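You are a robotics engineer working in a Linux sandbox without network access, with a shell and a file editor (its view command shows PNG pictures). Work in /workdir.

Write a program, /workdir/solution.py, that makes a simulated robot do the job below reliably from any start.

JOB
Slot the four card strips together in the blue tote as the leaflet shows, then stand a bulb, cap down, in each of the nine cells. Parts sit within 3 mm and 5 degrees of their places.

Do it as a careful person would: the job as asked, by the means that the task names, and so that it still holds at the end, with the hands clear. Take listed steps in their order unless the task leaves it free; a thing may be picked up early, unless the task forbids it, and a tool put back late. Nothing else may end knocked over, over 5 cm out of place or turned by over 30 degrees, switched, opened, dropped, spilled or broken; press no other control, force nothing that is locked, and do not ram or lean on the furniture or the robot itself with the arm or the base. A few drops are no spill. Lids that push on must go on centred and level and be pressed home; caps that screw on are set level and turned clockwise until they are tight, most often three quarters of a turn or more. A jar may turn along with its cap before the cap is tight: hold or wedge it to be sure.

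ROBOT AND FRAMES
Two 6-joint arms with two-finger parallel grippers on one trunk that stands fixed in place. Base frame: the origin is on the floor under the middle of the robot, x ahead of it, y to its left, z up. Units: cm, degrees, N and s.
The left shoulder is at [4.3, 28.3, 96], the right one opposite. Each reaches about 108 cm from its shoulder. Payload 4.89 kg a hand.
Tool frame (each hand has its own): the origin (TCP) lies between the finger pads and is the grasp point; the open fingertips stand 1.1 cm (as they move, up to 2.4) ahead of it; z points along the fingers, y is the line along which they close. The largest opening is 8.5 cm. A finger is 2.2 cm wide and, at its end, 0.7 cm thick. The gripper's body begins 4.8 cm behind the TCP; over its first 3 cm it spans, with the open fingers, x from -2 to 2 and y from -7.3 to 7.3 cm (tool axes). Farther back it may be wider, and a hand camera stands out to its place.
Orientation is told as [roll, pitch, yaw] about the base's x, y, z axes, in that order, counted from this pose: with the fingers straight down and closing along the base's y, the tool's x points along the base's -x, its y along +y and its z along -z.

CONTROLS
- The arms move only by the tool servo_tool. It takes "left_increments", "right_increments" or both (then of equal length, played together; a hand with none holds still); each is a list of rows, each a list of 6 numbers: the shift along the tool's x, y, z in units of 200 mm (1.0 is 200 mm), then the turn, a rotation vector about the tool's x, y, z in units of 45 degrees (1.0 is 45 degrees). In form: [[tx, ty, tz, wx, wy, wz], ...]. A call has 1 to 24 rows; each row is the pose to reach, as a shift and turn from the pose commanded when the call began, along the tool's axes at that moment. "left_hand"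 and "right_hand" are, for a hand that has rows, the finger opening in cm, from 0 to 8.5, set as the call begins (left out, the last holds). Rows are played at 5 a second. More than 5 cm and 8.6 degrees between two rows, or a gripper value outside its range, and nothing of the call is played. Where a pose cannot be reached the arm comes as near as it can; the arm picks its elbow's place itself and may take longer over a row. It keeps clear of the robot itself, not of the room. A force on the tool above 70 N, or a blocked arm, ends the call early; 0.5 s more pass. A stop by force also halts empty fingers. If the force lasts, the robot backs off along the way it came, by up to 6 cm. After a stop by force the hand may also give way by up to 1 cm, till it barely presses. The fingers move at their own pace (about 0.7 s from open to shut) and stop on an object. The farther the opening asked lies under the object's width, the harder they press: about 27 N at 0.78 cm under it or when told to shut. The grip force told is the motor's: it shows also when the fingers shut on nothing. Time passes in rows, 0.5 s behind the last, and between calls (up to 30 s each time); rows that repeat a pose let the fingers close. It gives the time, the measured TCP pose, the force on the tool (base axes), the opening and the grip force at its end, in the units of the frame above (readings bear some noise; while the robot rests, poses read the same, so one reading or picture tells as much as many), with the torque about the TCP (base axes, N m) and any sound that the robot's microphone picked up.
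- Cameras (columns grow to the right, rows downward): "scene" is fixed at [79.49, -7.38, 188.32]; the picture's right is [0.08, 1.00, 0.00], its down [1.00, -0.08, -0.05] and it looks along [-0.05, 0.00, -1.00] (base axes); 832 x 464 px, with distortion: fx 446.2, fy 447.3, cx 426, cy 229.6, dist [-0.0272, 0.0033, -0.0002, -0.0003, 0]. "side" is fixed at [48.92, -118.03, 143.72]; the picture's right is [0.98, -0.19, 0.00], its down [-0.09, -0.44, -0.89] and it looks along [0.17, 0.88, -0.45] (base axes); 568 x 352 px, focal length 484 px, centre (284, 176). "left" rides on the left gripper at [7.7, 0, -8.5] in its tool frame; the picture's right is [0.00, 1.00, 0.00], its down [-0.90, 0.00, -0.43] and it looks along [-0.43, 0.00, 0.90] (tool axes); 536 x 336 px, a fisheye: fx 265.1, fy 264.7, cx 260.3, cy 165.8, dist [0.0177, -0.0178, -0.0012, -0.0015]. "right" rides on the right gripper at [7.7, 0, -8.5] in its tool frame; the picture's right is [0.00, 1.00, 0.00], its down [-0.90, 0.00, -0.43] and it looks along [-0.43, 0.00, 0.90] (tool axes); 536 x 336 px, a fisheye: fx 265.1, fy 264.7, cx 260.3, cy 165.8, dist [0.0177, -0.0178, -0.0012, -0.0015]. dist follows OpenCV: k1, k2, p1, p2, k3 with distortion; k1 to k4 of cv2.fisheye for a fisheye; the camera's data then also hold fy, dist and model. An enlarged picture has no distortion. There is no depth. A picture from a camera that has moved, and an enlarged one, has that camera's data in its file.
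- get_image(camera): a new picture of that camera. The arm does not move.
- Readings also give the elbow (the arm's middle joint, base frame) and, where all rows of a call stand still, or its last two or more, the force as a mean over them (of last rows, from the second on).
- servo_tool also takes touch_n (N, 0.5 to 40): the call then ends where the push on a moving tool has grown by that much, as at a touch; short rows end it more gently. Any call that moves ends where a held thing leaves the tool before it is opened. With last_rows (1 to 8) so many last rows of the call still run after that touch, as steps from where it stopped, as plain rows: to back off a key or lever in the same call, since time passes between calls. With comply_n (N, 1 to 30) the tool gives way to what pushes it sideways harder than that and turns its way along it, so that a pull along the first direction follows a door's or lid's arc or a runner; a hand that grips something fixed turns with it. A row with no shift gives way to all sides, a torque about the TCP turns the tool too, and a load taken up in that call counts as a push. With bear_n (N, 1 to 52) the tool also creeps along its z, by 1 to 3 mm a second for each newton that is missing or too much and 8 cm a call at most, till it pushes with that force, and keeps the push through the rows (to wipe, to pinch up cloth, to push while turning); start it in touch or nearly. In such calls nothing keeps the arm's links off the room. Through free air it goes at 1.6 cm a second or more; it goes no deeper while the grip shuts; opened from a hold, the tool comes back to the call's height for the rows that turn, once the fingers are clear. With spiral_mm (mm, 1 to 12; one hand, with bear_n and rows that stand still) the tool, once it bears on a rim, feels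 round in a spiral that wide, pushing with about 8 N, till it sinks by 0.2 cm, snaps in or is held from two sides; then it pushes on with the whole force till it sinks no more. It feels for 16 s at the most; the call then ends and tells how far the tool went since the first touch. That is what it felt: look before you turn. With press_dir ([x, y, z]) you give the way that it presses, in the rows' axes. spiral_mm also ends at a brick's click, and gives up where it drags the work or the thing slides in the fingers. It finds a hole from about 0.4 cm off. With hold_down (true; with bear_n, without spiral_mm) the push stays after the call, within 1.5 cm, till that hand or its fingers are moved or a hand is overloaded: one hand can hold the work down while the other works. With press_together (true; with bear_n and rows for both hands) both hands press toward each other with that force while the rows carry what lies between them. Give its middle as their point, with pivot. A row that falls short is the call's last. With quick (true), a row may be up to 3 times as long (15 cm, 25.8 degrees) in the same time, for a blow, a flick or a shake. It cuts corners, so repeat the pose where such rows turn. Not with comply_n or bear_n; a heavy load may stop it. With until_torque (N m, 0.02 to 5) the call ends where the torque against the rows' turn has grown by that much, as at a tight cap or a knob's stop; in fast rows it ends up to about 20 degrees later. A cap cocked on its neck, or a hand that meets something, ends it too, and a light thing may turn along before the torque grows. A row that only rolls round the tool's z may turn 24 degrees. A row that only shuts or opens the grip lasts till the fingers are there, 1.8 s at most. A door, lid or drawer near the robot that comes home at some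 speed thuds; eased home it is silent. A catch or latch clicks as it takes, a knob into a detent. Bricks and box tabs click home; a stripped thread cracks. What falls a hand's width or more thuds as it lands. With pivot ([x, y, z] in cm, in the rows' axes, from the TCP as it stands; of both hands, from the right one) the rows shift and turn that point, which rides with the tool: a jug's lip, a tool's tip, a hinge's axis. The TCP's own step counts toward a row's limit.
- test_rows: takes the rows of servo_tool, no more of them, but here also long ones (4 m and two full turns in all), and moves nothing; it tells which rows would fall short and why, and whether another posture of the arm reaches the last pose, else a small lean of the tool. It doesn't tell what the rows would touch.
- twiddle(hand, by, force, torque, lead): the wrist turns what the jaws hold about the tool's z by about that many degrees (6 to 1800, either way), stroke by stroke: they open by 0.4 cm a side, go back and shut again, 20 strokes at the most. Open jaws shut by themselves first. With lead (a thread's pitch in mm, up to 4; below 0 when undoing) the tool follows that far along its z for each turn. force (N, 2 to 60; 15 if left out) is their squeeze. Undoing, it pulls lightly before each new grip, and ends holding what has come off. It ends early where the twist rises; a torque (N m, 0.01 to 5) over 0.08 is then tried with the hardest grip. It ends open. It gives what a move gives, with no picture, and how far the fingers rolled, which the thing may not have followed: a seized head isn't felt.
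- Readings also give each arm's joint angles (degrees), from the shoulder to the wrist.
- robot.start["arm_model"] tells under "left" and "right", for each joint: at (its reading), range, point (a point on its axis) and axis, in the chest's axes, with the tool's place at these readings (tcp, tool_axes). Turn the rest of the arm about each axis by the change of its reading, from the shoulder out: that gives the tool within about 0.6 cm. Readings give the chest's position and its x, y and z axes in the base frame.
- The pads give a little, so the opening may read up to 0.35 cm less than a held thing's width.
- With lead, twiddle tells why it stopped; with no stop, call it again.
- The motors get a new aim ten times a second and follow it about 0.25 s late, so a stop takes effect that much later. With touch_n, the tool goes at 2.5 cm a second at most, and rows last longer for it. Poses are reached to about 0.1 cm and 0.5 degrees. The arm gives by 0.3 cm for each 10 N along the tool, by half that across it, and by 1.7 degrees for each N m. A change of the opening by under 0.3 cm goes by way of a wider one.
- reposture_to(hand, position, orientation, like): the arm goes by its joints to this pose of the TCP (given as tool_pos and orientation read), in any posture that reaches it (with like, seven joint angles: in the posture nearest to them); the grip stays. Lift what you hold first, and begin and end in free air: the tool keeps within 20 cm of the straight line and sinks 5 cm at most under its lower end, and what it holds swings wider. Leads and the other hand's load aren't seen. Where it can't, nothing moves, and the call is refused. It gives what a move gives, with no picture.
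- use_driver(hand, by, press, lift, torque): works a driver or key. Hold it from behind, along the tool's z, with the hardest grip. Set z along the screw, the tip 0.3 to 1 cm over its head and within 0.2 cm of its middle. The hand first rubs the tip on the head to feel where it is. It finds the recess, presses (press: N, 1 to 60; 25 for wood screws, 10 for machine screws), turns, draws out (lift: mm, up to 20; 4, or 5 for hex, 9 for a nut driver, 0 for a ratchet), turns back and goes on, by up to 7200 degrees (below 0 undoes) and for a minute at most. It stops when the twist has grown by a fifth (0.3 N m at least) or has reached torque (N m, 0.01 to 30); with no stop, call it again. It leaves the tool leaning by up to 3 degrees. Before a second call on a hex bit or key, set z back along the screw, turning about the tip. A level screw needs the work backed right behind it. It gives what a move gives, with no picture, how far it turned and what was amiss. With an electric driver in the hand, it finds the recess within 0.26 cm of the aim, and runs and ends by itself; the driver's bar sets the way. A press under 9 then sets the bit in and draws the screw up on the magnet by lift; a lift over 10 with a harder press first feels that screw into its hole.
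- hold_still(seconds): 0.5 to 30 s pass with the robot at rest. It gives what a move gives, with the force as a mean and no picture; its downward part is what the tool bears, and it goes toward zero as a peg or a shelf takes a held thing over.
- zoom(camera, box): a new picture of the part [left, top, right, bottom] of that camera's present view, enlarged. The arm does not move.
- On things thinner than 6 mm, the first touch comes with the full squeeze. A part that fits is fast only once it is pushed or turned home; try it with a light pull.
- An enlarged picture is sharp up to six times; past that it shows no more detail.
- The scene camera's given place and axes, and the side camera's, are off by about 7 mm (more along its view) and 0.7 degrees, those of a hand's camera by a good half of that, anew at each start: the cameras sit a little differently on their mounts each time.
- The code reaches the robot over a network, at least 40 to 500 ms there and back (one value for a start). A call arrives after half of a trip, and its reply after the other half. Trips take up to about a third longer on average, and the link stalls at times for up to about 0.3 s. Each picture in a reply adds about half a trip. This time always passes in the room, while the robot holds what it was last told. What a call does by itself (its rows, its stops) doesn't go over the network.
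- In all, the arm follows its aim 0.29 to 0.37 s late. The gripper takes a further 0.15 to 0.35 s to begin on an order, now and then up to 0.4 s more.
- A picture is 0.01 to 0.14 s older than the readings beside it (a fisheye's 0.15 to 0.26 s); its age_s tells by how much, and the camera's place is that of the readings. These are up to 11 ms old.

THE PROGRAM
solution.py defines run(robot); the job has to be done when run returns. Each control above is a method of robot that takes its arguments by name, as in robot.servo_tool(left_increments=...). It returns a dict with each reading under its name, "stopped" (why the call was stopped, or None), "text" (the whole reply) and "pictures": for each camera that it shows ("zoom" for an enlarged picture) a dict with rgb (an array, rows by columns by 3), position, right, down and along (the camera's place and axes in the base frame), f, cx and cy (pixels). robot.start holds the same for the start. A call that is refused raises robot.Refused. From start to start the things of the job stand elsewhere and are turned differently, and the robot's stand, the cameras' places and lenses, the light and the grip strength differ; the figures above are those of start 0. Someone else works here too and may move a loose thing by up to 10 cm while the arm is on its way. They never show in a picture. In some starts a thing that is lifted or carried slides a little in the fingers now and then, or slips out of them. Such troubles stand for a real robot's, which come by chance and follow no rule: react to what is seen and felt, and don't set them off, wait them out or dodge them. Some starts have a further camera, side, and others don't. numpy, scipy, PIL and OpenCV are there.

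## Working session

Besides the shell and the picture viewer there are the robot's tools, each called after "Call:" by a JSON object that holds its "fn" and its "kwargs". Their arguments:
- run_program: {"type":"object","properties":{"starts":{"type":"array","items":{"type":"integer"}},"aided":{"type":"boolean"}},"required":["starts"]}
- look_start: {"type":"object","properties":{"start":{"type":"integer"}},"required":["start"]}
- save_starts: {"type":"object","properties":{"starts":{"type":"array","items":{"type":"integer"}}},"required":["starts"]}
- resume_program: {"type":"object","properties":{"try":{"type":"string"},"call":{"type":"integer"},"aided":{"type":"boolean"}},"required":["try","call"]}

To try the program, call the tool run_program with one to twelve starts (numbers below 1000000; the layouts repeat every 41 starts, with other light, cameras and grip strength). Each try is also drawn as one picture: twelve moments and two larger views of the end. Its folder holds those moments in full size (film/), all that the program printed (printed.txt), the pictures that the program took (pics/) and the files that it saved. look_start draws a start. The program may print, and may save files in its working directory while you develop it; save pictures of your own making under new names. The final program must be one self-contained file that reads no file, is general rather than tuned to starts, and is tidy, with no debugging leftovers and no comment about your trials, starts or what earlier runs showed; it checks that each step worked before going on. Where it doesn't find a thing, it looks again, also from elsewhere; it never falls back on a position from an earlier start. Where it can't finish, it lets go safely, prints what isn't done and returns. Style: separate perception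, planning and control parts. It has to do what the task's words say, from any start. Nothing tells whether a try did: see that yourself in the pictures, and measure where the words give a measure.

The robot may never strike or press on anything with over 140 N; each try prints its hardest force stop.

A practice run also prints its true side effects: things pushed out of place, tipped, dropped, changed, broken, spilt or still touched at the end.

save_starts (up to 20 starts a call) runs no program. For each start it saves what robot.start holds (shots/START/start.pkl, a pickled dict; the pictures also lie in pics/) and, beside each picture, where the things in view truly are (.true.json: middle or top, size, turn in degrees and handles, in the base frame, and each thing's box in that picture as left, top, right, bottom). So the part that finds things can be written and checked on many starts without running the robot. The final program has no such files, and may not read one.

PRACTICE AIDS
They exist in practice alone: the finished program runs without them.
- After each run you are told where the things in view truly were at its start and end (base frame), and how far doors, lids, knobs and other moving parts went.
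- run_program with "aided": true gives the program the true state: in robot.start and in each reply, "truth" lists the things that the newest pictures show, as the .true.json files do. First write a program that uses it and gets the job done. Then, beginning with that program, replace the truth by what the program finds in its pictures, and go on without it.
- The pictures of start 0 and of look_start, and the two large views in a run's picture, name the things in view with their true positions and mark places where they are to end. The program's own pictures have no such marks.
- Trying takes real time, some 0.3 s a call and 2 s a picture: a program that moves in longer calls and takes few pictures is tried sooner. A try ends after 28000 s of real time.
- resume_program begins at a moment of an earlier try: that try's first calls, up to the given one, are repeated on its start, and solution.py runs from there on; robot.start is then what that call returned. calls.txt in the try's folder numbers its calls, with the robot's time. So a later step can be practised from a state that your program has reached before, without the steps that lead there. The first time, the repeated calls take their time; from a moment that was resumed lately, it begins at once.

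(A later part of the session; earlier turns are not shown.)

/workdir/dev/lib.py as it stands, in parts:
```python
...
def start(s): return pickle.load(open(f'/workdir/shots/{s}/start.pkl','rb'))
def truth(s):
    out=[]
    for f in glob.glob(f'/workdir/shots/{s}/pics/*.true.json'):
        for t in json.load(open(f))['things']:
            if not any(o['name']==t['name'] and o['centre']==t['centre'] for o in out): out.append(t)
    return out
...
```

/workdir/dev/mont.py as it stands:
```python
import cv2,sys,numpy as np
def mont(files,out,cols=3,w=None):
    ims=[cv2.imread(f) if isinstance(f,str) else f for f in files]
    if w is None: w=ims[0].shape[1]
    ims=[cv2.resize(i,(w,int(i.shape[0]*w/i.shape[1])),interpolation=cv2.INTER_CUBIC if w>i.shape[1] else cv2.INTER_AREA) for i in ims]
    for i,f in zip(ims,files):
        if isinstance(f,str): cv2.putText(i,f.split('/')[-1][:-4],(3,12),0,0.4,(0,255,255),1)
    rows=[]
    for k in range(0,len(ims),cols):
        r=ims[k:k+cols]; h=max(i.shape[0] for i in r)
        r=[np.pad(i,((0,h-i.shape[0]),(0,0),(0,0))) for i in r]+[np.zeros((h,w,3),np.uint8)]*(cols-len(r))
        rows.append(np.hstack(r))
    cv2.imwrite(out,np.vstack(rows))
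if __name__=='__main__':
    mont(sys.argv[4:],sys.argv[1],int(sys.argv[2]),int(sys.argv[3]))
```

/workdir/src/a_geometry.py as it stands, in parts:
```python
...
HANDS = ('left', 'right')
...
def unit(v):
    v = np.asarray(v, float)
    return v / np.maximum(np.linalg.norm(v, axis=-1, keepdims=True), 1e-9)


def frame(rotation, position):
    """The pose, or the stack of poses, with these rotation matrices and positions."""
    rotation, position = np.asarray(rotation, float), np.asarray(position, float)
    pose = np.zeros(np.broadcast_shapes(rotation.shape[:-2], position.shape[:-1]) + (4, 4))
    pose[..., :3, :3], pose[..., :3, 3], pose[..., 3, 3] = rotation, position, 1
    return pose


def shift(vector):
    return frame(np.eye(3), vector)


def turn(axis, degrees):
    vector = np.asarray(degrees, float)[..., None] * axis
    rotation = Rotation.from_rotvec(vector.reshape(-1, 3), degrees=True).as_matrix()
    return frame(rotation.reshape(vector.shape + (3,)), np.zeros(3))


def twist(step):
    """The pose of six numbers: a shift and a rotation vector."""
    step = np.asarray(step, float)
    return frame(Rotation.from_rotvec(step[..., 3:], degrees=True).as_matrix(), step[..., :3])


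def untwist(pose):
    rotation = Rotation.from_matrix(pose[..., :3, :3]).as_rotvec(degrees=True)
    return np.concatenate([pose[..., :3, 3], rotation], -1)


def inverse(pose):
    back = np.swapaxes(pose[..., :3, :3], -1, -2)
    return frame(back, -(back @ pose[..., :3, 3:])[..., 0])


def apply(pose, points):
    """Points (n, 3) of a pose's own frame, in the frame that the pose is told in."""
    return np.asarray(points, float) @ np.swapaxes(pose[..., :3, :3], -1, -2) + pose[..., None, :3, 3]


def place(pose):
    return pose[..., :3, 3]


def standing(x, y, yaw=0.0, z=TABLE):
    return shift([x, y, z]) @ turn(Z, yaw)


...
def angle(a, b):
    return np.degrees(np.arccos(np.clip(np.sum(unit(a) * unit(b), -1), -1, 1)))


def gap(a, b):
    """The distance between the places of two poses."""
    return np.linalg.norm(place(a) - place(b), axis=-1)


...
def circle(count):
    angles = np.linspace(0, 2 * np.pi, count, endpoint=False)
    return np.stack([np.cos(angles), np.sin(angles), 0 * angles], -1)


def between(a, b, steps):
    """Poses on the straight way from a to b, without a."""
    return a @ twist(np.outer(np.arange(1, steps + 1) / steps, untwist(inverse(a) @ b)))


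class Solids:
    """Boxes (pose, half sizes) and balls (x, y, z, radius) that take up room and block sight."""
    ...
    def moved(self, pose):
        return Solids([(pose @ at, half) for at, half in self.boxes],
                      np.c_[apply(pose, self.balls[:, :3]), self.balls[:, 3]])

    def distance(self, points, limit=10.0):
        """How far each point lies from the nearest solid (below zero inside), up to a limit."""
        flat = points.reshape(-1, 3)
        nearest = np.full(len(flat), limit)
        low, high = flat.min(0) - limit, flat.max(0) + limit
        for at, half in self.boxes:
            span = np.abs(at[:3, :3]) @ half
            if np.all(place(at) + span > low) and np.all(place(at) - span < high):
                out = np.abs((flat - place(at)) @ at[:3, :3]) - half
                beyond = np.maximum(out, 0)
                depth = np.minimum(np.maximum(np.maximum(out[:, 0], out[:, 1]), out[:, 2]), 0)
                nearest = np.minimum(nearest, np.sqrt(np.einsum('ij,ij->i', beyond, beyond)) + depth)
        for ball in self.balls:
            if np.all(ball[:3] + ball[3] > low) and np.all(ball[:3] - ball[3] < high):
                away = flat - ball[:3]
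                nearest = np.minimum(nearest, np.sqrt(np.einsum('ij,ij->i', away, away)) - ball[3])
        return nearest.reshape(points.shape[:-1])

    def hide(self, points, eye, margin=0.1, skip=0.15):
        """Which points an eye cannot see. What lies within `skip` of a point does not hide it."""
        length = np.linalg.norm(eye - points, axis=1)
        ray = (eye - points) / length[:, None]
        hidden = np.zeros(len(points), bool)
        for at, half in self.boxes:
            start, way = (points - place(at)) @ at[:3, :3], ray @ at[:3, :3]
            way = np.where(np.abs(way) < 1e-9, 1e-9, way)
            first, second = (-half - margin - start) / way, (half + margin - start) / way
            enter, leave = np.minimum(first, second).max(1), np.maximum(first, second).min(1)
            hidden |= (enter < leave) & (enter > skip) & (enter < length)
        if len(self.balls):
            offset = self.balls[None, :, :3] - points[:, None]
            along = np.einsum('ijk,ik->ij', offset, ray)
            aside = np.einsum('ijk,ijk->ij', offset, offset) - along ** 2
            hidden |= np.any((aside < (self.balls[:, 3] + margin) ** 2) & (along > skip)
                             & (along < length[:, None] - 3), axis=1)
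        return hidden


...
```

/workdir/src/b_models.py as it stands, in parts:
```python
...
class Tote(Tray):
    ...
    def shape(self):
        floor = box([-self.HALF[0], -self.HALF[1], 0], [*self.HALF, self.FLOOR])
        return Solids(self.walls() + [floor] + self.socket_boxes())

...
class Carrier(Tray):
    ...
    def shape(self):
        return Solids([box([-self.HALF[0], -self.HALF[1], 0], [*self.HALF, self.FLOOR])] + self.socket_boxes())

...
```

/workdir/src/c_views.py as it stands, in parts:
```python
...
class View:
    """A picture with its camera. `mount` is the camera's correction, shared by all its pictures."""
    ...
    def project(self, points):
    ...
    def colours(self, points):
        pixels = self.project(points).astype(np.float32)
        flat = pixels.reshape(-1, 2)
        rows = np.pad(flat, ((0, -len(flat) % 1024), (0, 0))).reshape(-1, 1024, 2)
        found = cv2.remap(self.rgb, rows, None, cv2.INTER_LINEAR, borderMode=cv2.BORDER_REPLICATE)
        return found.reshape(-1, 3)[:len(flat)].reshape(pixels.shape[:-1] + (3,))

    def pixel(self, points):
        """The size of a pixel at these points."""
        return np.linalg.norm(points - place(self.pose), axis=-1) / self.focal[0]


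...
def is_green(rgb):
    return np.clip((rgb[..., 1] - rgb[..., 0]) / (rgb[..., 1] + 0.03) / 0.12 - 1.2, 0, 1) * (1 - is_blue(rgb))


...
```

View /workdir/view/m.png

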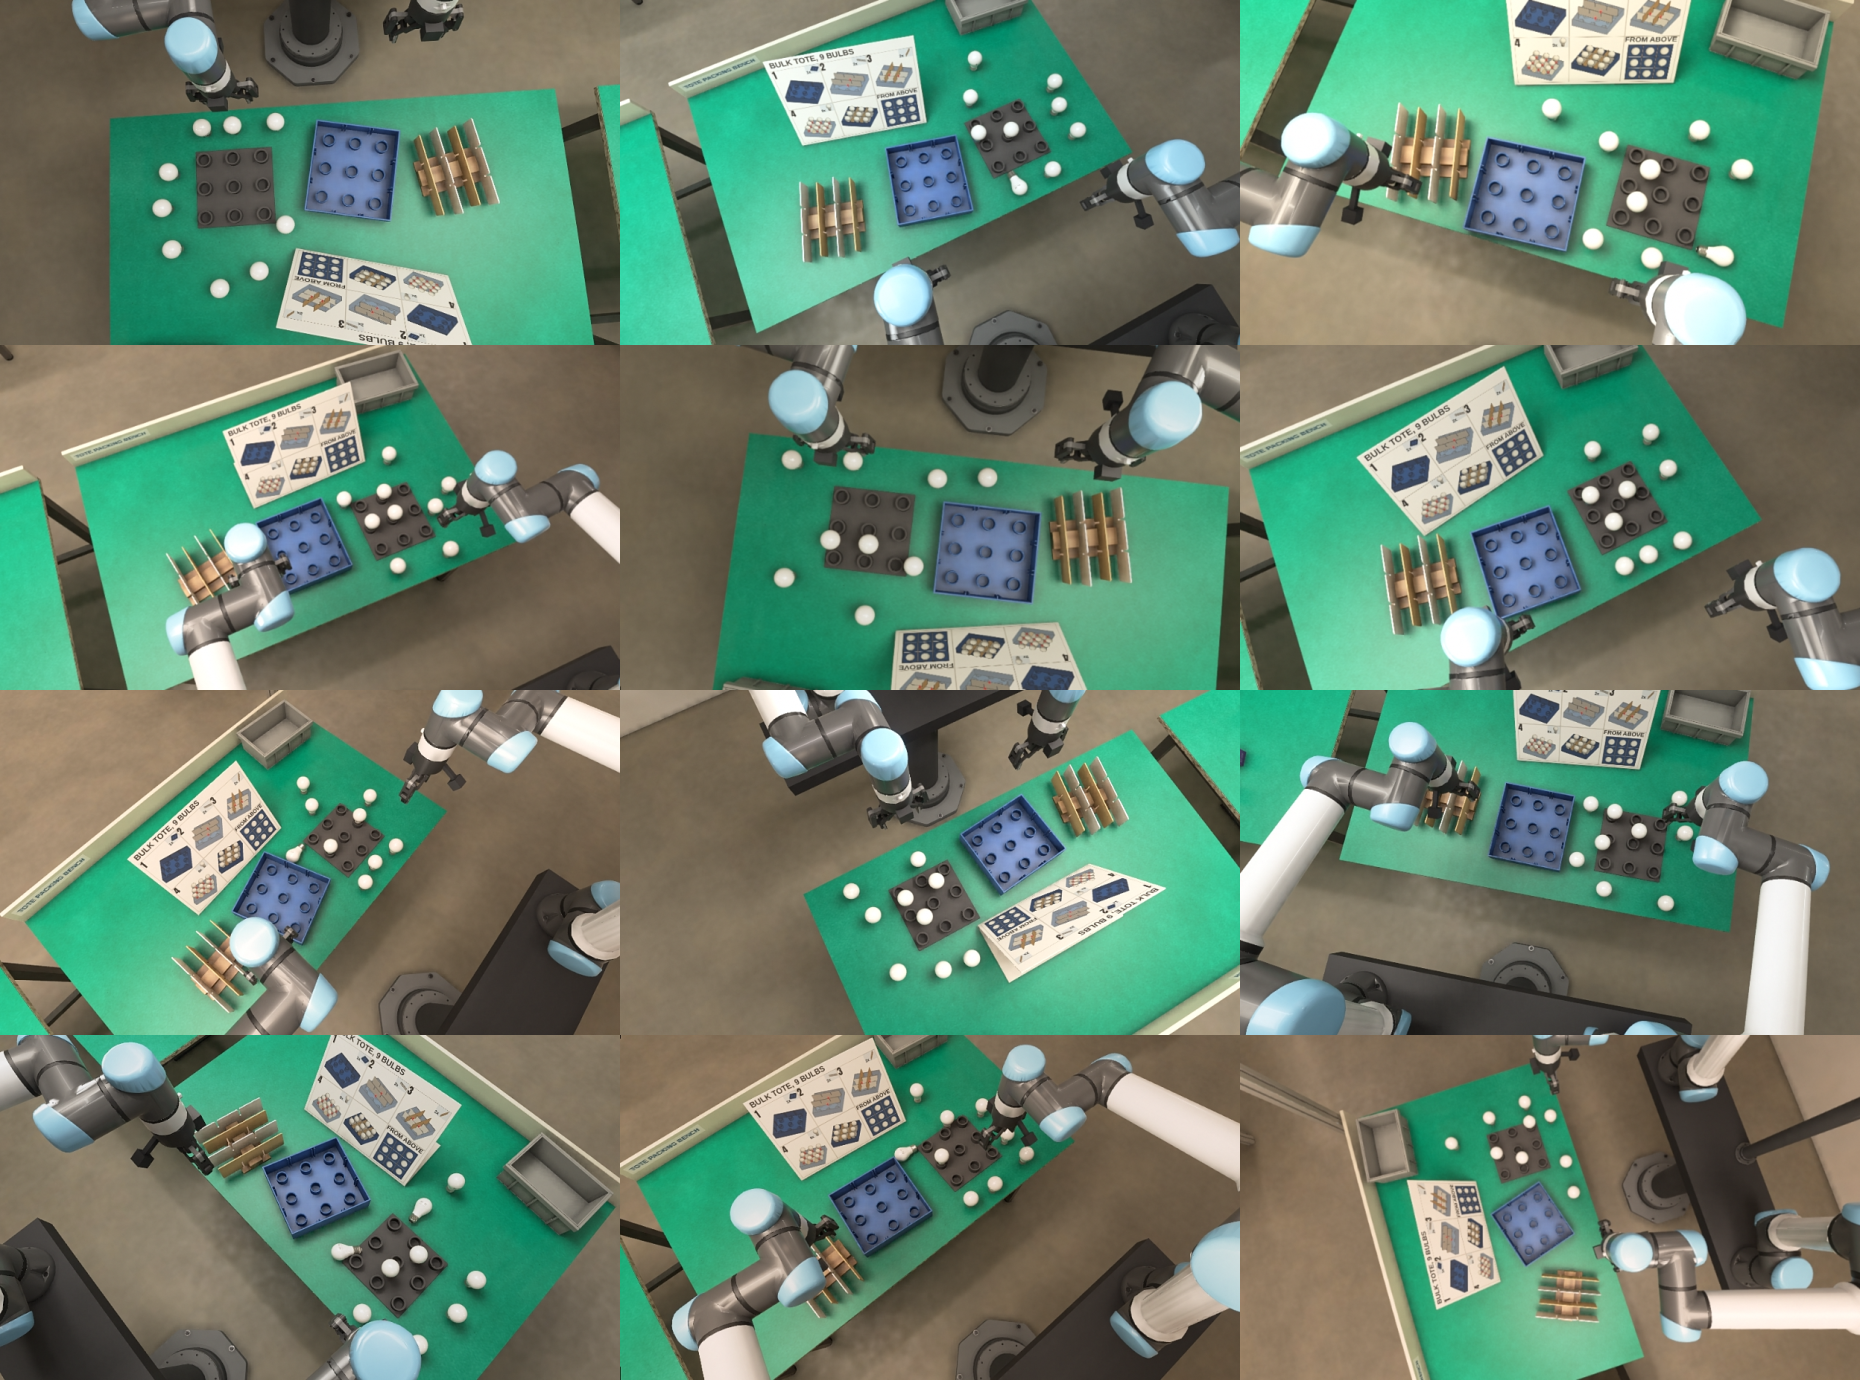

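```bash
cd /workdir && cat > src/e_reach.py <<'EOF'
# ======================================================================================
# Planning: where the arms reach, and the room that they need
# ======================================================================================

SIDE = {'left': 1, 'right': -1}
UPPER_ARM, FOREARM, ARM_OFFSET, WRIST_OFFSET, TOOL_LENGTH = 42.5, 39.2, 13.4, 10.0, 24.2
JOINT_LIMITS = np.array([[-150, -80, 8, -30, 20, -170], [150, 100, 158, 240, 160, 170]])
DOWN = np.diag([-1.0, 1.0, -1.0, 1.0])
CAMERA = frame(np.c_[Y, unit([-0.9, 0, -0.43]), unit([-0.43, 0, 0.9])], [7.7, 0, -8.5])
WIDE_OPEN = 8.5


def shoulder(hand):
    return np.array([6.0, 42.0 * SIDE[hand], 96.0])


def bearings(radians):
    """The level direction at each bearing, and the one to the left of it."""
    out = np.stack([np.cos(radians), np.sin(radians), 0 * radians], -1)
    return out, np.cross(Z, out)


def joints(hand, poses):
    """The six joint angles for poses of the tool, and how much farther the arm could stretch."""
    side, x, z = SIDE[hand], poses[..., :3, 0], poses[..., :3, 2]
    wrist = place(poses) - TOOL_LENGTH * z - shoulder(hand)
    aside = np.arcsin(np.clip(ARM_OFFSET / np.hypot(wrist[..., 0], wrist[..., 1]), -1, 1))
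    bearing = np.arctan2(wrist[..., 1], wrist[..., 0]) + side * aside
    out, left = bearings(bearing)
    link = unit(np.cross(z, left))
    end = wrist - WRIST_OFFSET * link
    ahead, above = np.sum(end * out, -1), end[..., 2]
    length = np.hypot(ahead, above)
    elbow = np.arccos(np.clip((length ** 2 - UPPER_ARM ** 2 - FOREARM ** 2) / (2 * UPPER_ARM * FOREARM), -1, 1))
    lift = np.arctan2(ahead, above) - np.arctan2(FOREARM * np.sin(elbow), UPPER_ARM + FOREARM * np.cos(elbow))
    nod = lift + elbow - np.arctan2(-link[..., 2], np.sum(link * out, -1))
    swing = np.pi / 2 + side * np.arcsin(np.clip(np.sum(z * left, -1), -1, 1))
    roll = side * np.arctan2(np.sum(np.cross(z, link) * x, -1), -np.sum(link * x, -1))
    angles = np.degrees(np.stack([-side * bearing, lift, elbow, nod, swing, roll], -1))
    return angles, UPPER_ARM + FOREARM - length


def linkage(hand, angles):
    """The tool's pose at these joint angles, and balls that cover the arm."""
    side = SIDE[hand]
    base, lift, bend, nod, swing, roll = np.moveaxis(np.radians(angles)[..., None], -2, 0)
    out, left = bearings(-side * base[..., 0])
    inward = -side * left
    elbow = shoulder(hand) + UPPER_ARM * (np.sin(lift) * out + np.cos(lift) * Z)
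    end = elbow + FOREARM * (np.sin(lift + bend) * out + np.cos(lift + bend) * Z)
    link = np.cos(lift + bend - nod) * out - np.sin(lift + bend - nod) * Z
    corner = end + ARM_OFFSET * inward
    wrist = corner + WRIST_OFFSET * link
    z = np.sin(swing) * np.cross(left, link) + np.cos(swing) * inward
    x = np.sin(side * roll) * np.cross(z, link) - np.cos(roll) * link
    limbs = [(shoulder(hand) + 14 * inward, elbow + 14 * inward, 6.5, 5), (elbow, elbow + 7 * inward, 7.0, 2),
             (elbow, end, 4.8, 8), (end - 2 * inward, corner, 4.6, 4), (corner - 2 * link, wrist, 4.6, 3),
             (wrist - 2 * z, wrist + 4 * z, 4.6, 2)]
    balls = [np.concatenate([a + share * (b - a), 0 * roll + radius], -1)
             for a, b, radius, count in limbs for share in np.linspace(0, 1, count)]
    return frame(np.stack([x, np.cross(z, x), z], -1), wrist + TOOL_LENGTH * z), np.stack(balls, -2)


def reachable(hand, poses, spare=0.4):
    angles, slack = joints(hand, poses)
    return (slack > spare) & np.all((angles > JOINT_LIMITS[0]) & (angles < JOINT_LIMITS[1]), axis=-1)


def fingertip(opening):
    """How far the fingertips stand ahead of the TCP."""
    return np.sqrt(5.7 ** 2 - (opening / 2 - 0.52) ** 2) - 3.25


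def hand_balls(opening):
    """Balls in the tool's frame that cover the gripper and its camera."""
    tip, pad = fingertip(opening), opening / 2
    finger = [(x, pad + 0.35, tip - 0.35, 0.35) for x in (-0.75, 0, 0.75)]
    for x in (-1, 1):
        finger += [(0.45 * x, pad + 0.65, tip - back, 0.65) for back in (1.3, 2.2, 3.1)]
        finger += [(0.75 * x, pad + 0.95, tip - back, 0.35) for back in (1.0, 1.7)]
        finger += [(x, pad + 1.2, tip - 4.4, 0.95), (x, pad + 2.7, tip - 4.9, 0.95),
                   (0.8 * x, pad / 2 + 4.2, tip - 6.8, 1.3)]
    finger = np.array(finger + [(0, 5.3, tip - 9, 1.9), (0, 2, -7, 2.3)])
    body = [(0, 0, -11, 4.0), (0, 0, -15, 4.0), (0, 0, -19, 4.2), (-4.4, 0, -10.2, 2.6),
            (8.2, 0, -9.8, 2.4), (5.2, 0, -12, 2.2)]
    return np.vstack([finger, finger * [1, -1, 1, 1], body])


def body_balls(hand, poses, riders):
    """The balls of the arm, and of what rides with the tool, for a pose or a stack of poses."""
    centres = apply(poses, riders[:, :3])
    radii = np.broadcast_to(riders[:, 3:], centres.shape[:-1] + (1,))
    return np.concatenate([linkage(hand, joints(hand, poses)[0])[1], np.concatenate([centres, radii], -1)], -2)


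def room(hand, poses, riders, solids):
    """The least gap between the solids and an arm with its riders; -9 where it does not reach."""
    gaps = np.full(poses.shape[:-2], -9.0)
    good = reachable(hand, poses)
    if good.any():
        balls = body_balls(hand, poses[good], riders)
        gaps[good] = (solids.distance(balls[..., :3], balls[..., 3] + 4.0) - balls[..., 3]).min(-1)
    return gaps


def effort(hand, start, poses):
    """Roughly how many seconds it takes to get from one pose to each of the others."""
    change = np.abs(joints(hand, poses)[0] - joints(hand, start)[0])
    return np.maximum(change.max(-1) / 40, gap(start, poses) / 20)


def straight(a, b):
    step = untwist(inverse(a) @ b)
    return between(a, b, int(max(np.linalg.norm(step[:3]) / 0.8, np.linalg.norm(step[3:]) / 1.6)) + 1)


def swept(hand, a, b, direct):
    """The way from a to b with the joints turning evenly, or with the TCP kept on a direct line."""
    first, last = joints(hand, a)[0], joints(hand, b)[0]
    steps = int(max(np.abs(last - first).sum() / 2, gap(a, b) / 0.8)) + 1
    shares = np.arange(1, steps + 1)[:, None] / steps
    path = linkage(hand, first + shares * (last - first))[0]
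    return frame(path[:, :3, :3], place(a) + shares * (place(b) - place(a))) if direct else path


def raised(hand, pose, height):
    """The pose lifted to a height, and drawn toward the shoulder as far as the reach demands."""
    if place(pose)[2] >= height:
        return pose
    inward = unit((shoulder(hand) - place(pose)) * [1, 1, 0])
    poses = shift(np.outer(np.arange(0, 12, 0.5), inward) + (height - place(pose)[2]) * Z) @ pose
    return poses[np.argmax(reachable(hand, poses, 0.8))]


def plan_route(hand, start, goal, riders, solids, margin=2.2):
    """The lowest clear way between two poses, or None."""
    ends = np.stack([start, goal])
    balls = body_balls(hand, ends, riders)
    end_room = (solids.distance(balls[..., :3], balls[..., 3] + 4.0) - balls[..., 3]).min(-1)
    lowest = min(place(start)[2], place(goal)[2])
    for height in [lowest] + [h for h in (86, 88, 90, 92, 95, 98, 102, 107, 114, 122) if h > lowest + 0.5]:
        a, b = raised(hand, start, height), raised(hand, goal, height)
        for direct in (True, False):
            path = np.concatenate([straight(start, a), swept(hand, a, b, direct), straight(b, goal)])
            away = np.stack([gap(path, end) + angle(path[:, :3, 0], end[:3, 0]) / 6 for end in ends], -1)
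            needed = np.minimum(margin, (end_room - 0.15 + 0.2 * np.maximum(away - 4, 0)).min(-1))
            jumps = np.abs(np.diff(joints(hand, path)[0], axis=0)).max()
            checked = (np.arange(len(path)) % 2 == 0) & (away[:, 0] > 1)
            if jumps < 30 and np.all(room(hand, path[checked], riders, solids) >= needed[checked]):
                return path
    return None


def tool_turns(leans, yaws=12):
    """Poses of a tool that points down or leans to some side, at each turn about its own axis."""
    axes = circle(12)
    tilts = np.concatenate([turn(axes, np.full(12, lean))[:12 if lean else 1] for lean in leans])
    return (tilts[:, None] @ turn(Z, np.arange(yaws) * 360 / yaws) @ DOWN).reshape(-1, 4, 4)


def viewpoints(target, distances, leans=(0, 15, 30, 45)):
    """Poses of the tool whose camera has the target a little above the middle of its picture."""
    sights = apply(CAMERA, np.outer(distances, unit([0, -0.12, 1])))
    return (shift(target) @ tool_turns(leans)[:, None] @ shift(-sights)).reshape(-1, 4, 4)


def parked(hand):
    """A pose beside the table that leaves the table in sight and within the other arm's reach."""
    return standing(36, 60 * SIDE[hand], 0, 104) @ DOWN


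EOF
cat > src/g_control.py <<'EOF'
# ======================================================================================
# Control
# ======================================================================================

class Setback(Exception):
    """A step went otherwise than planned."""


class Arm:
    """One arm: its latest readings, the pose that it was last told, and what it holds."""
    ROW_UNITS = np.array([20.0, 20.0, 20.0, 45.0, 45.0, 45.0])

    def __init__(self, robot, hand):
        self.robot, self.hand = robot, hand
        self.read(robot.start)
        self.aim = self.pose
        self.opening = min(self.width, WIDE_OPEN)
        self.load = None

    def read(self, reply):
        rotation = Rotation.from_euler('xyz', reply[self.hand + '_orientation'], degrees=True).as_matrix()
        self.pose = frame(rotation, reply[self.hand + '_tool_pos']) @ DOWN
        self.width = reply[self.hand + '_gripper_width']
        self.force = np.array(reply[self.hand + '_contact_force'])

    def riders(self):
        """Balls in the tool's frame that cover the hand and its load."""
        if self.load is None:
            return hand_balls(self.opening)
        return np.vstack([hand_balls(max(self.width, 0)), Solids(balls=self.load.balls()).moved(self.load.pose).balls])

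    def solids(self):
        return Solids(balls=body_balls(self.hand, self.pose, self.riders()))

    def play(self, poses, **options):
        """One call of the servo. Returns why it stopped early, or None."""
        rows = untwist(inverse(self.aim) @ poses) / self.ROW_UNITS
        reply = self.robot.servo_tool(**{self.hand + '_increments': rows.tolist()}, **options)
        self.read(reply)
        fell_short = gap(self.pose, poses[-1]) > 1.5 and not reply['stopped']
        self.aim = self.pose if reply['stopped'] or fell_short else poses[-1]
        return 'the arm fell short' if fell_short else reply['stopped']

    def follow(self, path, step=4.0, rest=0, touch=None):
        """Follow a dense path in rows of the given length. Returns whether it ended at a touch."""
        steps = untwist(inverse(np.concatenate([[self.aim], path[:-1]])) @ path)
        done = np.cumsum(np.maximum(np.linalg.norm(steps[:, :3], axis=1) / step,
                                    np.linalg.norm(steps[:, 3:], axis=1) / 7.8) + 1e-6)
        count = int(np.ceil(done[-1]))
        marks = np.arange(1, count + 1) * done[-1] / count
        index = np.searchsorted(done, marks - 1e-9)
        behind = (done[index] - marks) / np.diff(done, prepend=0)[index]
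        rows = path[index] @ twist(untwist(inverse(twist(steps[index]))) * behind[:, None])
        chunks = np.array_split(rows, -(-count // 20))
        chunks[-1] = np.concatenate([chunks[-1], np.repeat(rows[-1:], rest, axis=0)])
        for chunk in chunks:
            stopped = self.play(chunk, **({'touch_n': touch} if touch else {}))
            if stopped and touch and 'force' in stopped:
                return True
            if stopped:
                raise Setback(f'the {self.hand} arm stopped: {stopped}')
        return False

    def move(self, goal, step=2.0, rest=0, touch=None):
        return self.follow(straight(self.aim, goal), step, rest, touch)

    def grip(self, opening):
        self.opening = opening
        self.play(self.aim[None], **{self.hand + '_hand': float(opening)})


EOF
python3 - <<'EOF'
import re
p='/workdir/src/a_geometry.py'; s=open(p).read()
old=s[s.index("    def distance(self, points, limit=10.0):"):s.index("    def hide(self")]
new='''    def distance(self, points, limit=10.0):
        """How far each point lies from the nearest solid (below zero inside), up to a limit."""
        flat = points.reshape(-1, 3)
        limits = np.broadcast_to(limit, points.shape[:-1]).ravel()
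        nearest = limits.astype(float)
        low, high = (flat - limits[:, None]).T.copy(), (flat + limits[:, None]).T.copy()

        def near(centre, span):
            index = np.flatnonzero((low[2] < centre[2] + span[2]) & (high[2] > centre[2] - span[2]))
            for k in (0, 1):
                index = index[(low[k, index] < centre[k] + span[k]) & (high[k, index] > centre[k] - span[k])]
            return index

        for at, half in self.boxes:
            index = near(place(at), np.abs(at[:3, :3]) @ half)
            if len(index):
                out = np.abs((flat[index] - place(at)) @ at[:3, :3]) - half
                away = np.linalg.norm(np.maximum(out, 0), axis=1) + np.minimum(out.max(1), 0)
                nearest[index] = np.minimum(nearest[index], away)
        for ball in self.balls:
            index = near(ball[:3], ball[[3, 3, 3]])
            if len(index):
                nearest[index] = np.minimum(nearest[index], np.linalg.norm(flat[index] - ball[:3], axis=1) - ball[3])
        return nearest.reshape(points.shape[:-1])

'''
open(p,'w').write(s.replace(old,new))
EOF
python3 - <<'EOF'
exec(open('/workdir/dev/lib.py').read())
for s in (0,3,7):
    st=start(s)
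    for h in HANDS:
        class R: start=st
        a=Arm(R,h); q,sl=joints(h,a.pose); P,b=linkage(h,q)
        print(q,st[h+'_joint angles'],np.abs(P-a.pose).max(),b.shape, st[h+'_elbow'], b[4], b[5])
P=viewpoints([80,0,76],[25,30]); print(P.shape)
for h in HANDS:
    ok=reachable(h,P); q,_=joints(h,P[ok]); print(ok.sum(), np.abs(linkage(h,q)[0]-P[ok]).max(), joints(h,parked(h)))
EOF
```

```text
[  6.94  12.67  95.13 107.8   90.     6.94] [7.0, 12.7, 0.0, 95.1, 107.8, 90.0, 6.9] 1.4210854715202004e-14 (24, 4) [15.23, 40.2, 137.56] [ 13.56  26.98 137.46   6.5 ] [ 15.25  40.87 137.46   7.  ]
[  7.41  -0.08 106.99 106.91  90.     7.41] [7.4, -0.1, 0.0, 107.0, 106.9, 90.0, 7.4] 1.4210854715202004e-14 (24, 4) [5.74, -41.27, 138.5] [  4.13 -28.12 138.5    6.5 ] [  5.94 -42.01 138.5    7.  ]
[  4.1   17.95  91.63 109.59  90.     4.1 ] [4.1, 17.9, 0.0, 91.6, 109.6, 90.0, 4.1] 1.4210854715202004e-14 (24, 4) [19.06, 40.16, 136.56] [ 18.07  27.1  136.43   6.5 ] [ 19.07  41.06 136.43   7.  ]
[ 1.09  4.58 93.27 97.85 90.    1.09] [1.1, 4.6, 0.0, 93.3, 97.9, 90.0, 1.1] 1.4210854715202004e-14 (24, 4) [9.15, -41.04, 138.44] [  9.12 -27.94 138.36   6.5 ] [  9.39 -41.94 138.36   7.  ]
[  2.53  14.91  93.27 108.18  90.     2.53] [2.5, 14.9, 0.0, 93.3, 108.2, 90.0, 2.5] 7.105427357601002e-15 (24, 4) [16.88, 40.81, 137.21] [ 16.31  27.53 137.07   6.5 ] [ 16.93  41.52 137.07   7.  ]
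[-0.36 12.08 83.51 95.59 90.   -0.36] [-0.3, 12.1, 0.0, 83.5, 95.6, 90.0, -0.3] 2.1316282072803006e-14 (24, 4) [14.58, -41.57, 137.78] [ 14.98 -28.06 137.56   6.5 ] [ 14.89 -42.06 137.56   7.  ]
(888, 4, 4)
488 4.263256414560601e-14 (array([-53.48, -22.46, 122.86, 100.4 ,  90.  , -53.48]), np.float64(42.52189309183491))
488 5.684341886080802e-14 (array([-53.48, -22.46, 122.86, 100.4 ,  90.  , -53.48]), np.float64(42.52189309183491))
```

```bash
cd /workdir && cat >> dev/lib.py <<'EOF'
def draw_balls(im,view,balls,k=1,col=(0,0,255)):
    for b in balls:
        u=(view.project(b[:3])+.5)*k-.5; r=b[3]/view.pixel(b[:3])*k
        if np.abs(u).max()<5000 and r<2000: cv2.circle(im,tuple(u.round().astype(int)),int(r),col,1,cv2.LINE_AA)
    return im
def bgr(view,k=1): return cv2.resize((view.rgb[...,::-1]*255).clip(0,255).astype(np.uint8),None,fx=k,fy=k,interpolation=cv2.INTER_CUBIC)
EOF
python3 - <<'EOF'
exec(open('/workdir/dev/lib.py').read())
ims=[]
for s,c in ((9,'scene'),(12,'scene'),(0,'side'),(7,'side')):
    st=start(s); v=View(st['pictures'][c],np.zeros(6)); im=bgr(v,1.5)
    for h in HANDS:
        class R: start=st
        draw_balls(im,v,Arm(R,h).solids().balls,1.5)
    ims.append(im)
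mont(ims,'/workdir/view/m.png',2,850)
EOF
```

```text
(no output)
```

View /workdir/view/m.png

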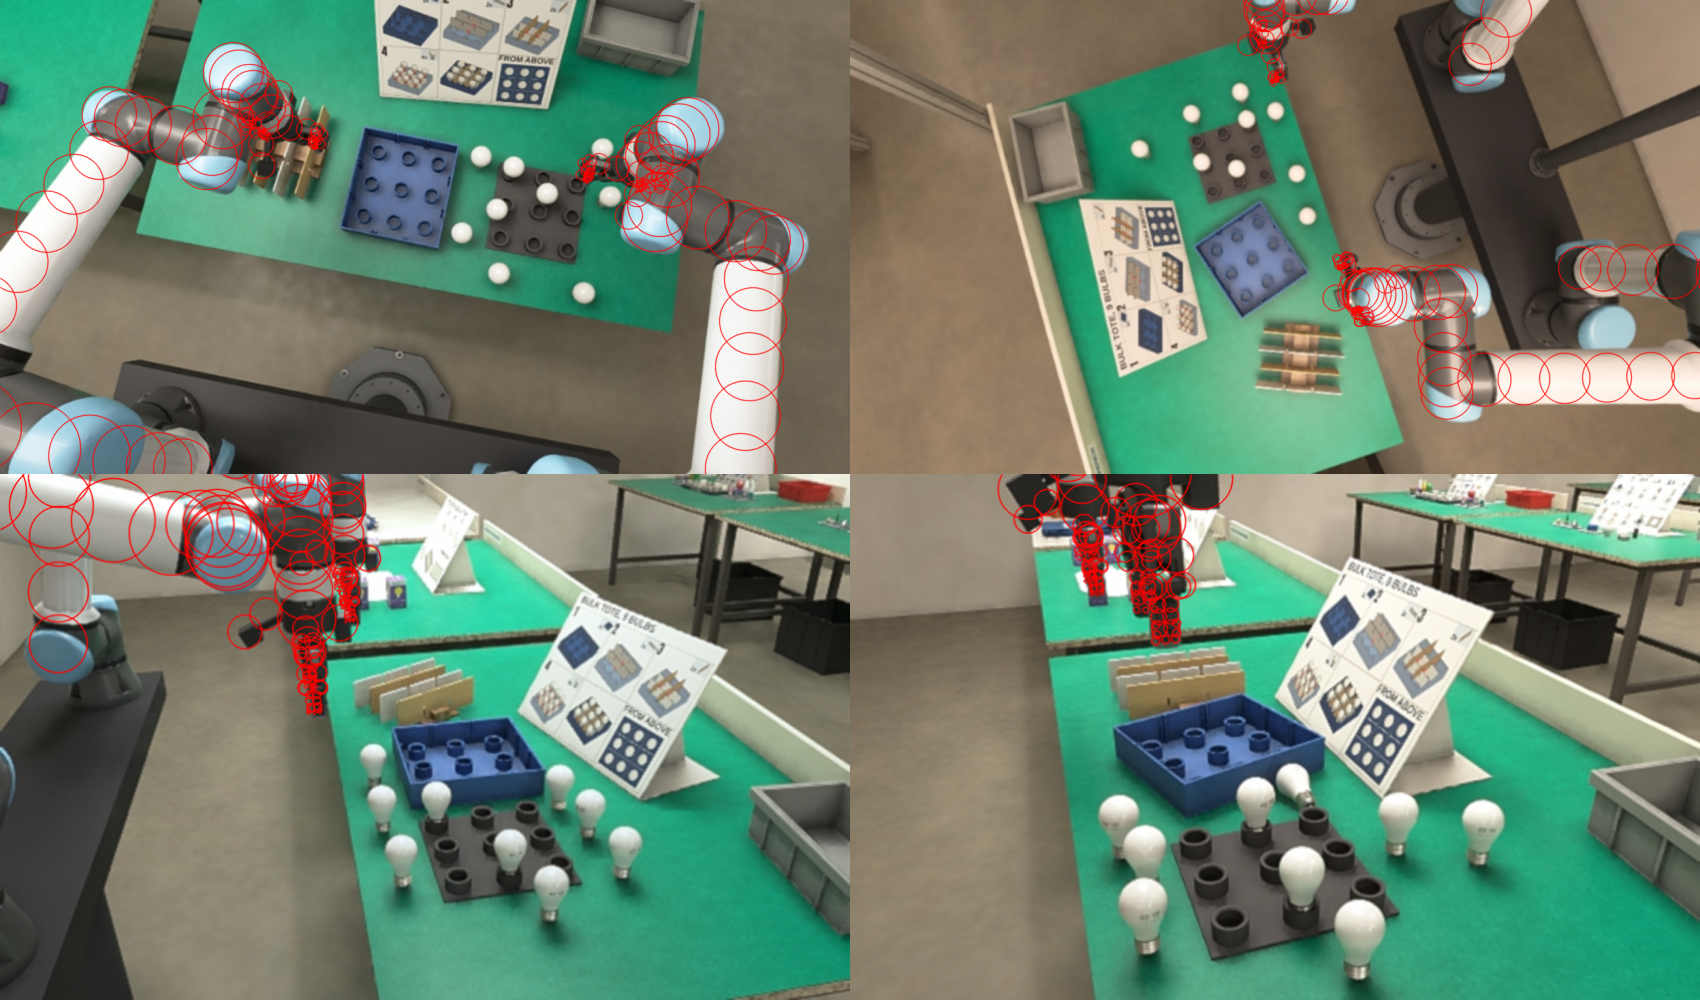

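```bash
cd /workdir && python3 - <<'EOF'
exec(open('/workdir/dev/lib.py').read())
import numpy as np
rows=[]
for s in range(41):
    st=start(s); T=truth(s)
    for c in ('scene','side'):
        v=View(st['pictures'][c],np.zeros(6)); r=[]
        g=np.median(v.rgb[is_green(v.rgb)>.9],0)
        ca=[t for t in T if 'carrier' in t['name']][0]; P=standing(*ca['centre'][:2],ca['yaw'])
        cc=np.median(v.colours(apply(P,[[x,y,.6] for x in (-4,4) for y in (-8,-4,0,4,8)])),0)
        b=np.median(v.colours(np.array([np.add(t['centre'],[0,0,2]) for t in T if 'pearl' in t['name']])),0)
        h=[t for t in T if 'holder' in t['name']][0]
        if c=='scene': rows.append(np.r_[g,cc/g[1],b/g[1]])
rows=np.array(rows); print(rows.min(0),'\n',np.median(rows,0),'\n',rows.max(0))
import pickle
ims=[]
for n in ('pre','strips','obs0','own0','bown0','bpre0'):
    p=pickle.load(open(f'/workdir/runs/006_start0/{n}.pkl','rb'))[0]; ims.append(np.ascontiguousarray(p['rgb'][...,::-1]))
mont(ims,'/workdir/view/m.png',3,600)
EOF
```

```text
Traceback (most recent call last):
  File "<stdin>", line 12, in <module>
IndexError: list index out of range
```

View /workdir/view/m.png

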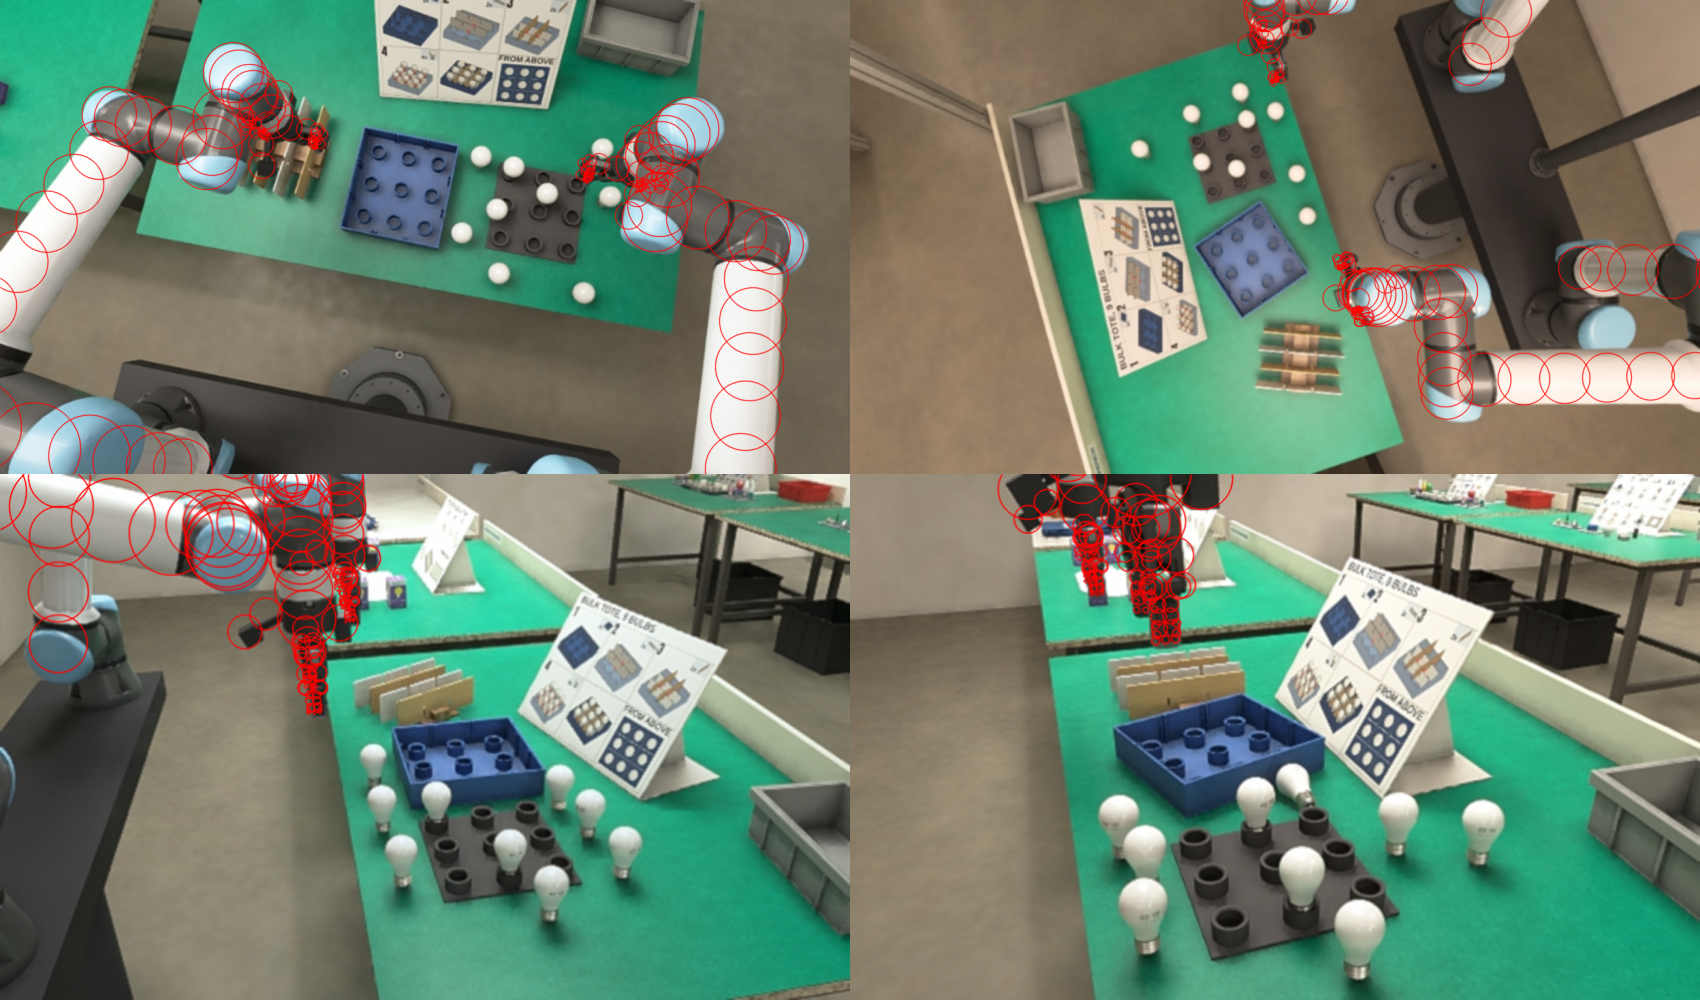

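```bash
cd /workdir && df -h . | tail -1; ls runs/006_start0/pics | head -12; cat runs/006_start0/pics/$(ls runs/006_start0/pics | grep json | head -1) | cut -c1-600; grep -n "pic\|png" runs/006_start0/calls.txt | head -3; python3 -c "
import pickle
p,r,t=pickle.load(open('runs/006_start0/pre.pkl','rb')); print({k:(v if k!='rgb' else v.shape) for k,v in p.items()}); print(r['text'][:1500]); print(list(r))"
```

```text
/dev/vda        252G  1.8G   80G   3% /
000_left.json
000_left.png
000_right.json
000_right.png
000_scene.json
000_scene.png
000_side.json
000_side.png
004_left.json
004_left.png
016_right.json
016_right.png
{"position": [52.88, 21.91, 109.75], "right": [-0.0011, 1.0, -0.0003], "down": [0.9026, 0.0011, 0.4306], "along": [0.4306, 0.0002, -0.9026], "f": 265.1, "cx": 260.3, "cy": 165.8, "fy": 264.7, "dist": [0.0177, -0.0178, -0.0012, -0.0015], "model": "fisheye", "age_s": 0.22}
{'position': array([69.44, 27.24, 96.45]), 'right': array([-4.719e-01,  8.817e-01,  8.000e-04]), 'down': array([0.7956, 0.4255, 0.4313]), 'along': array([ 0.38  ,  0.2042, -0.9021]), 'f': 265.1, 'cx': 260.3, 'cy': 165.8, 'fy': 264.7, 'dist': array([ 0.0177, -0.0178, -0.0012, -0.0015]), 'model': 'fisheye', 'age_s': 0.243, 'rgb': (336, 536, 3)}
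t: 3.8
left_tool_pos: [76.28, 30.79, 87.98]
left_orientation: [0.1, 0.0, 28.1]
left_contact_force: [-0.1, -0.1, -0.4]
left_torque: [0.02, 0.02, -0.04]
left_gripper_width: 3.04
left_finger_force: 0.0
left_joint angles: [-1.8, 36.2, 0.0, 81.3, 117.5, 90.1, 26.3]
left_elbow: [31.24, 41.69, 130.23]
right_tool_pos: [51.32, -22.58, 102.9]
right_orientation: [0.0, 0.0, 0.0]
right_contact_force: [0.3, -0.5, -0.4]
right_torque: [-0.01, 0.03, 0.02]
right_gripper_width: 8.53
right_finger_force: 0.0
right_joint angles: [7.4, -0.1, 0.0, 107.0, 106.9, 90.0, 7.4]
right_elbow: [5.74, -41.27, 138.5]
left joints allow a turn about the tool's z of: [200.0, -150.0]
chest position: [-0.01, -0.01, 96.0]
chest axes: [[1.0, 0.0, 0.0], [0.0, 1.0, 0.0], [0.0, 0.0, 1.0]]
['stopped', 'text', 't', 'left_tool_pos', 'left_orientation', 'left_contact_force', 'left_torque', 'left_gripper_width', 'left_finger_force', 'left_joint angles', 'left_elbow', 'right_tool_pos', 'right_orientation', 'right_contact_force', 'right_torque', 'right_gripper_width', 'right_finger_force', 'right_joint angles', 'right_elbow', "left joints allow a turn about the tool's z of", 'chest position', 'chest axes', 'truth']
```

```bash
cd /workdir && python3 - <<'EOF'
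exec(open('/workdir/dev/lib.py').read())
import numpy as np
rows=[]
for s in range(41):
    st=start(s); T=truth(s)
    v=View(st['pictures']['scene'],np.zeros(6)); r=[]
    g=np.median(v.rgb[is_green(v.rgb)>.9],0)
    ca=[t for t in T if 'carrier' in t['name']][0]; P=standing(*ca['centre'][:2],ca['yaw'])
    cc=np.median(v.colours(apply(P,[[x,y,.6] for x in (-4,4) for y in (-8,-4,0,4,8)])),0)
    b=np.median(v.colours(np.array([np.add(t['centre'],[0,0,2]) for t in T if 'pearl' in t['name']])),0)
    rows.append(np.r_[g,cc/g[1],b/g[1]])
rows=np.array(rows); print(rows.min(0),'\n',np.median(rows,0),'\n',rows.max(0))
import pickle
ims=[]
for n in ('pre','strips','obs0','own0','bown0','bpre0'):
    p=pickle.load(open(f'/workdir/runs/006_start0/{n}.pkl','rb'))[0]; ims.append(np.ascontiguousarray(p['rgb'][...,::-1]))
mont(ims,'/workdir/view/m.png',3,600)
EOF
```

```text
Traceback (most recent call last):
  File "<stdin>", line 8, in <module>
IndexError: list index out of range
```

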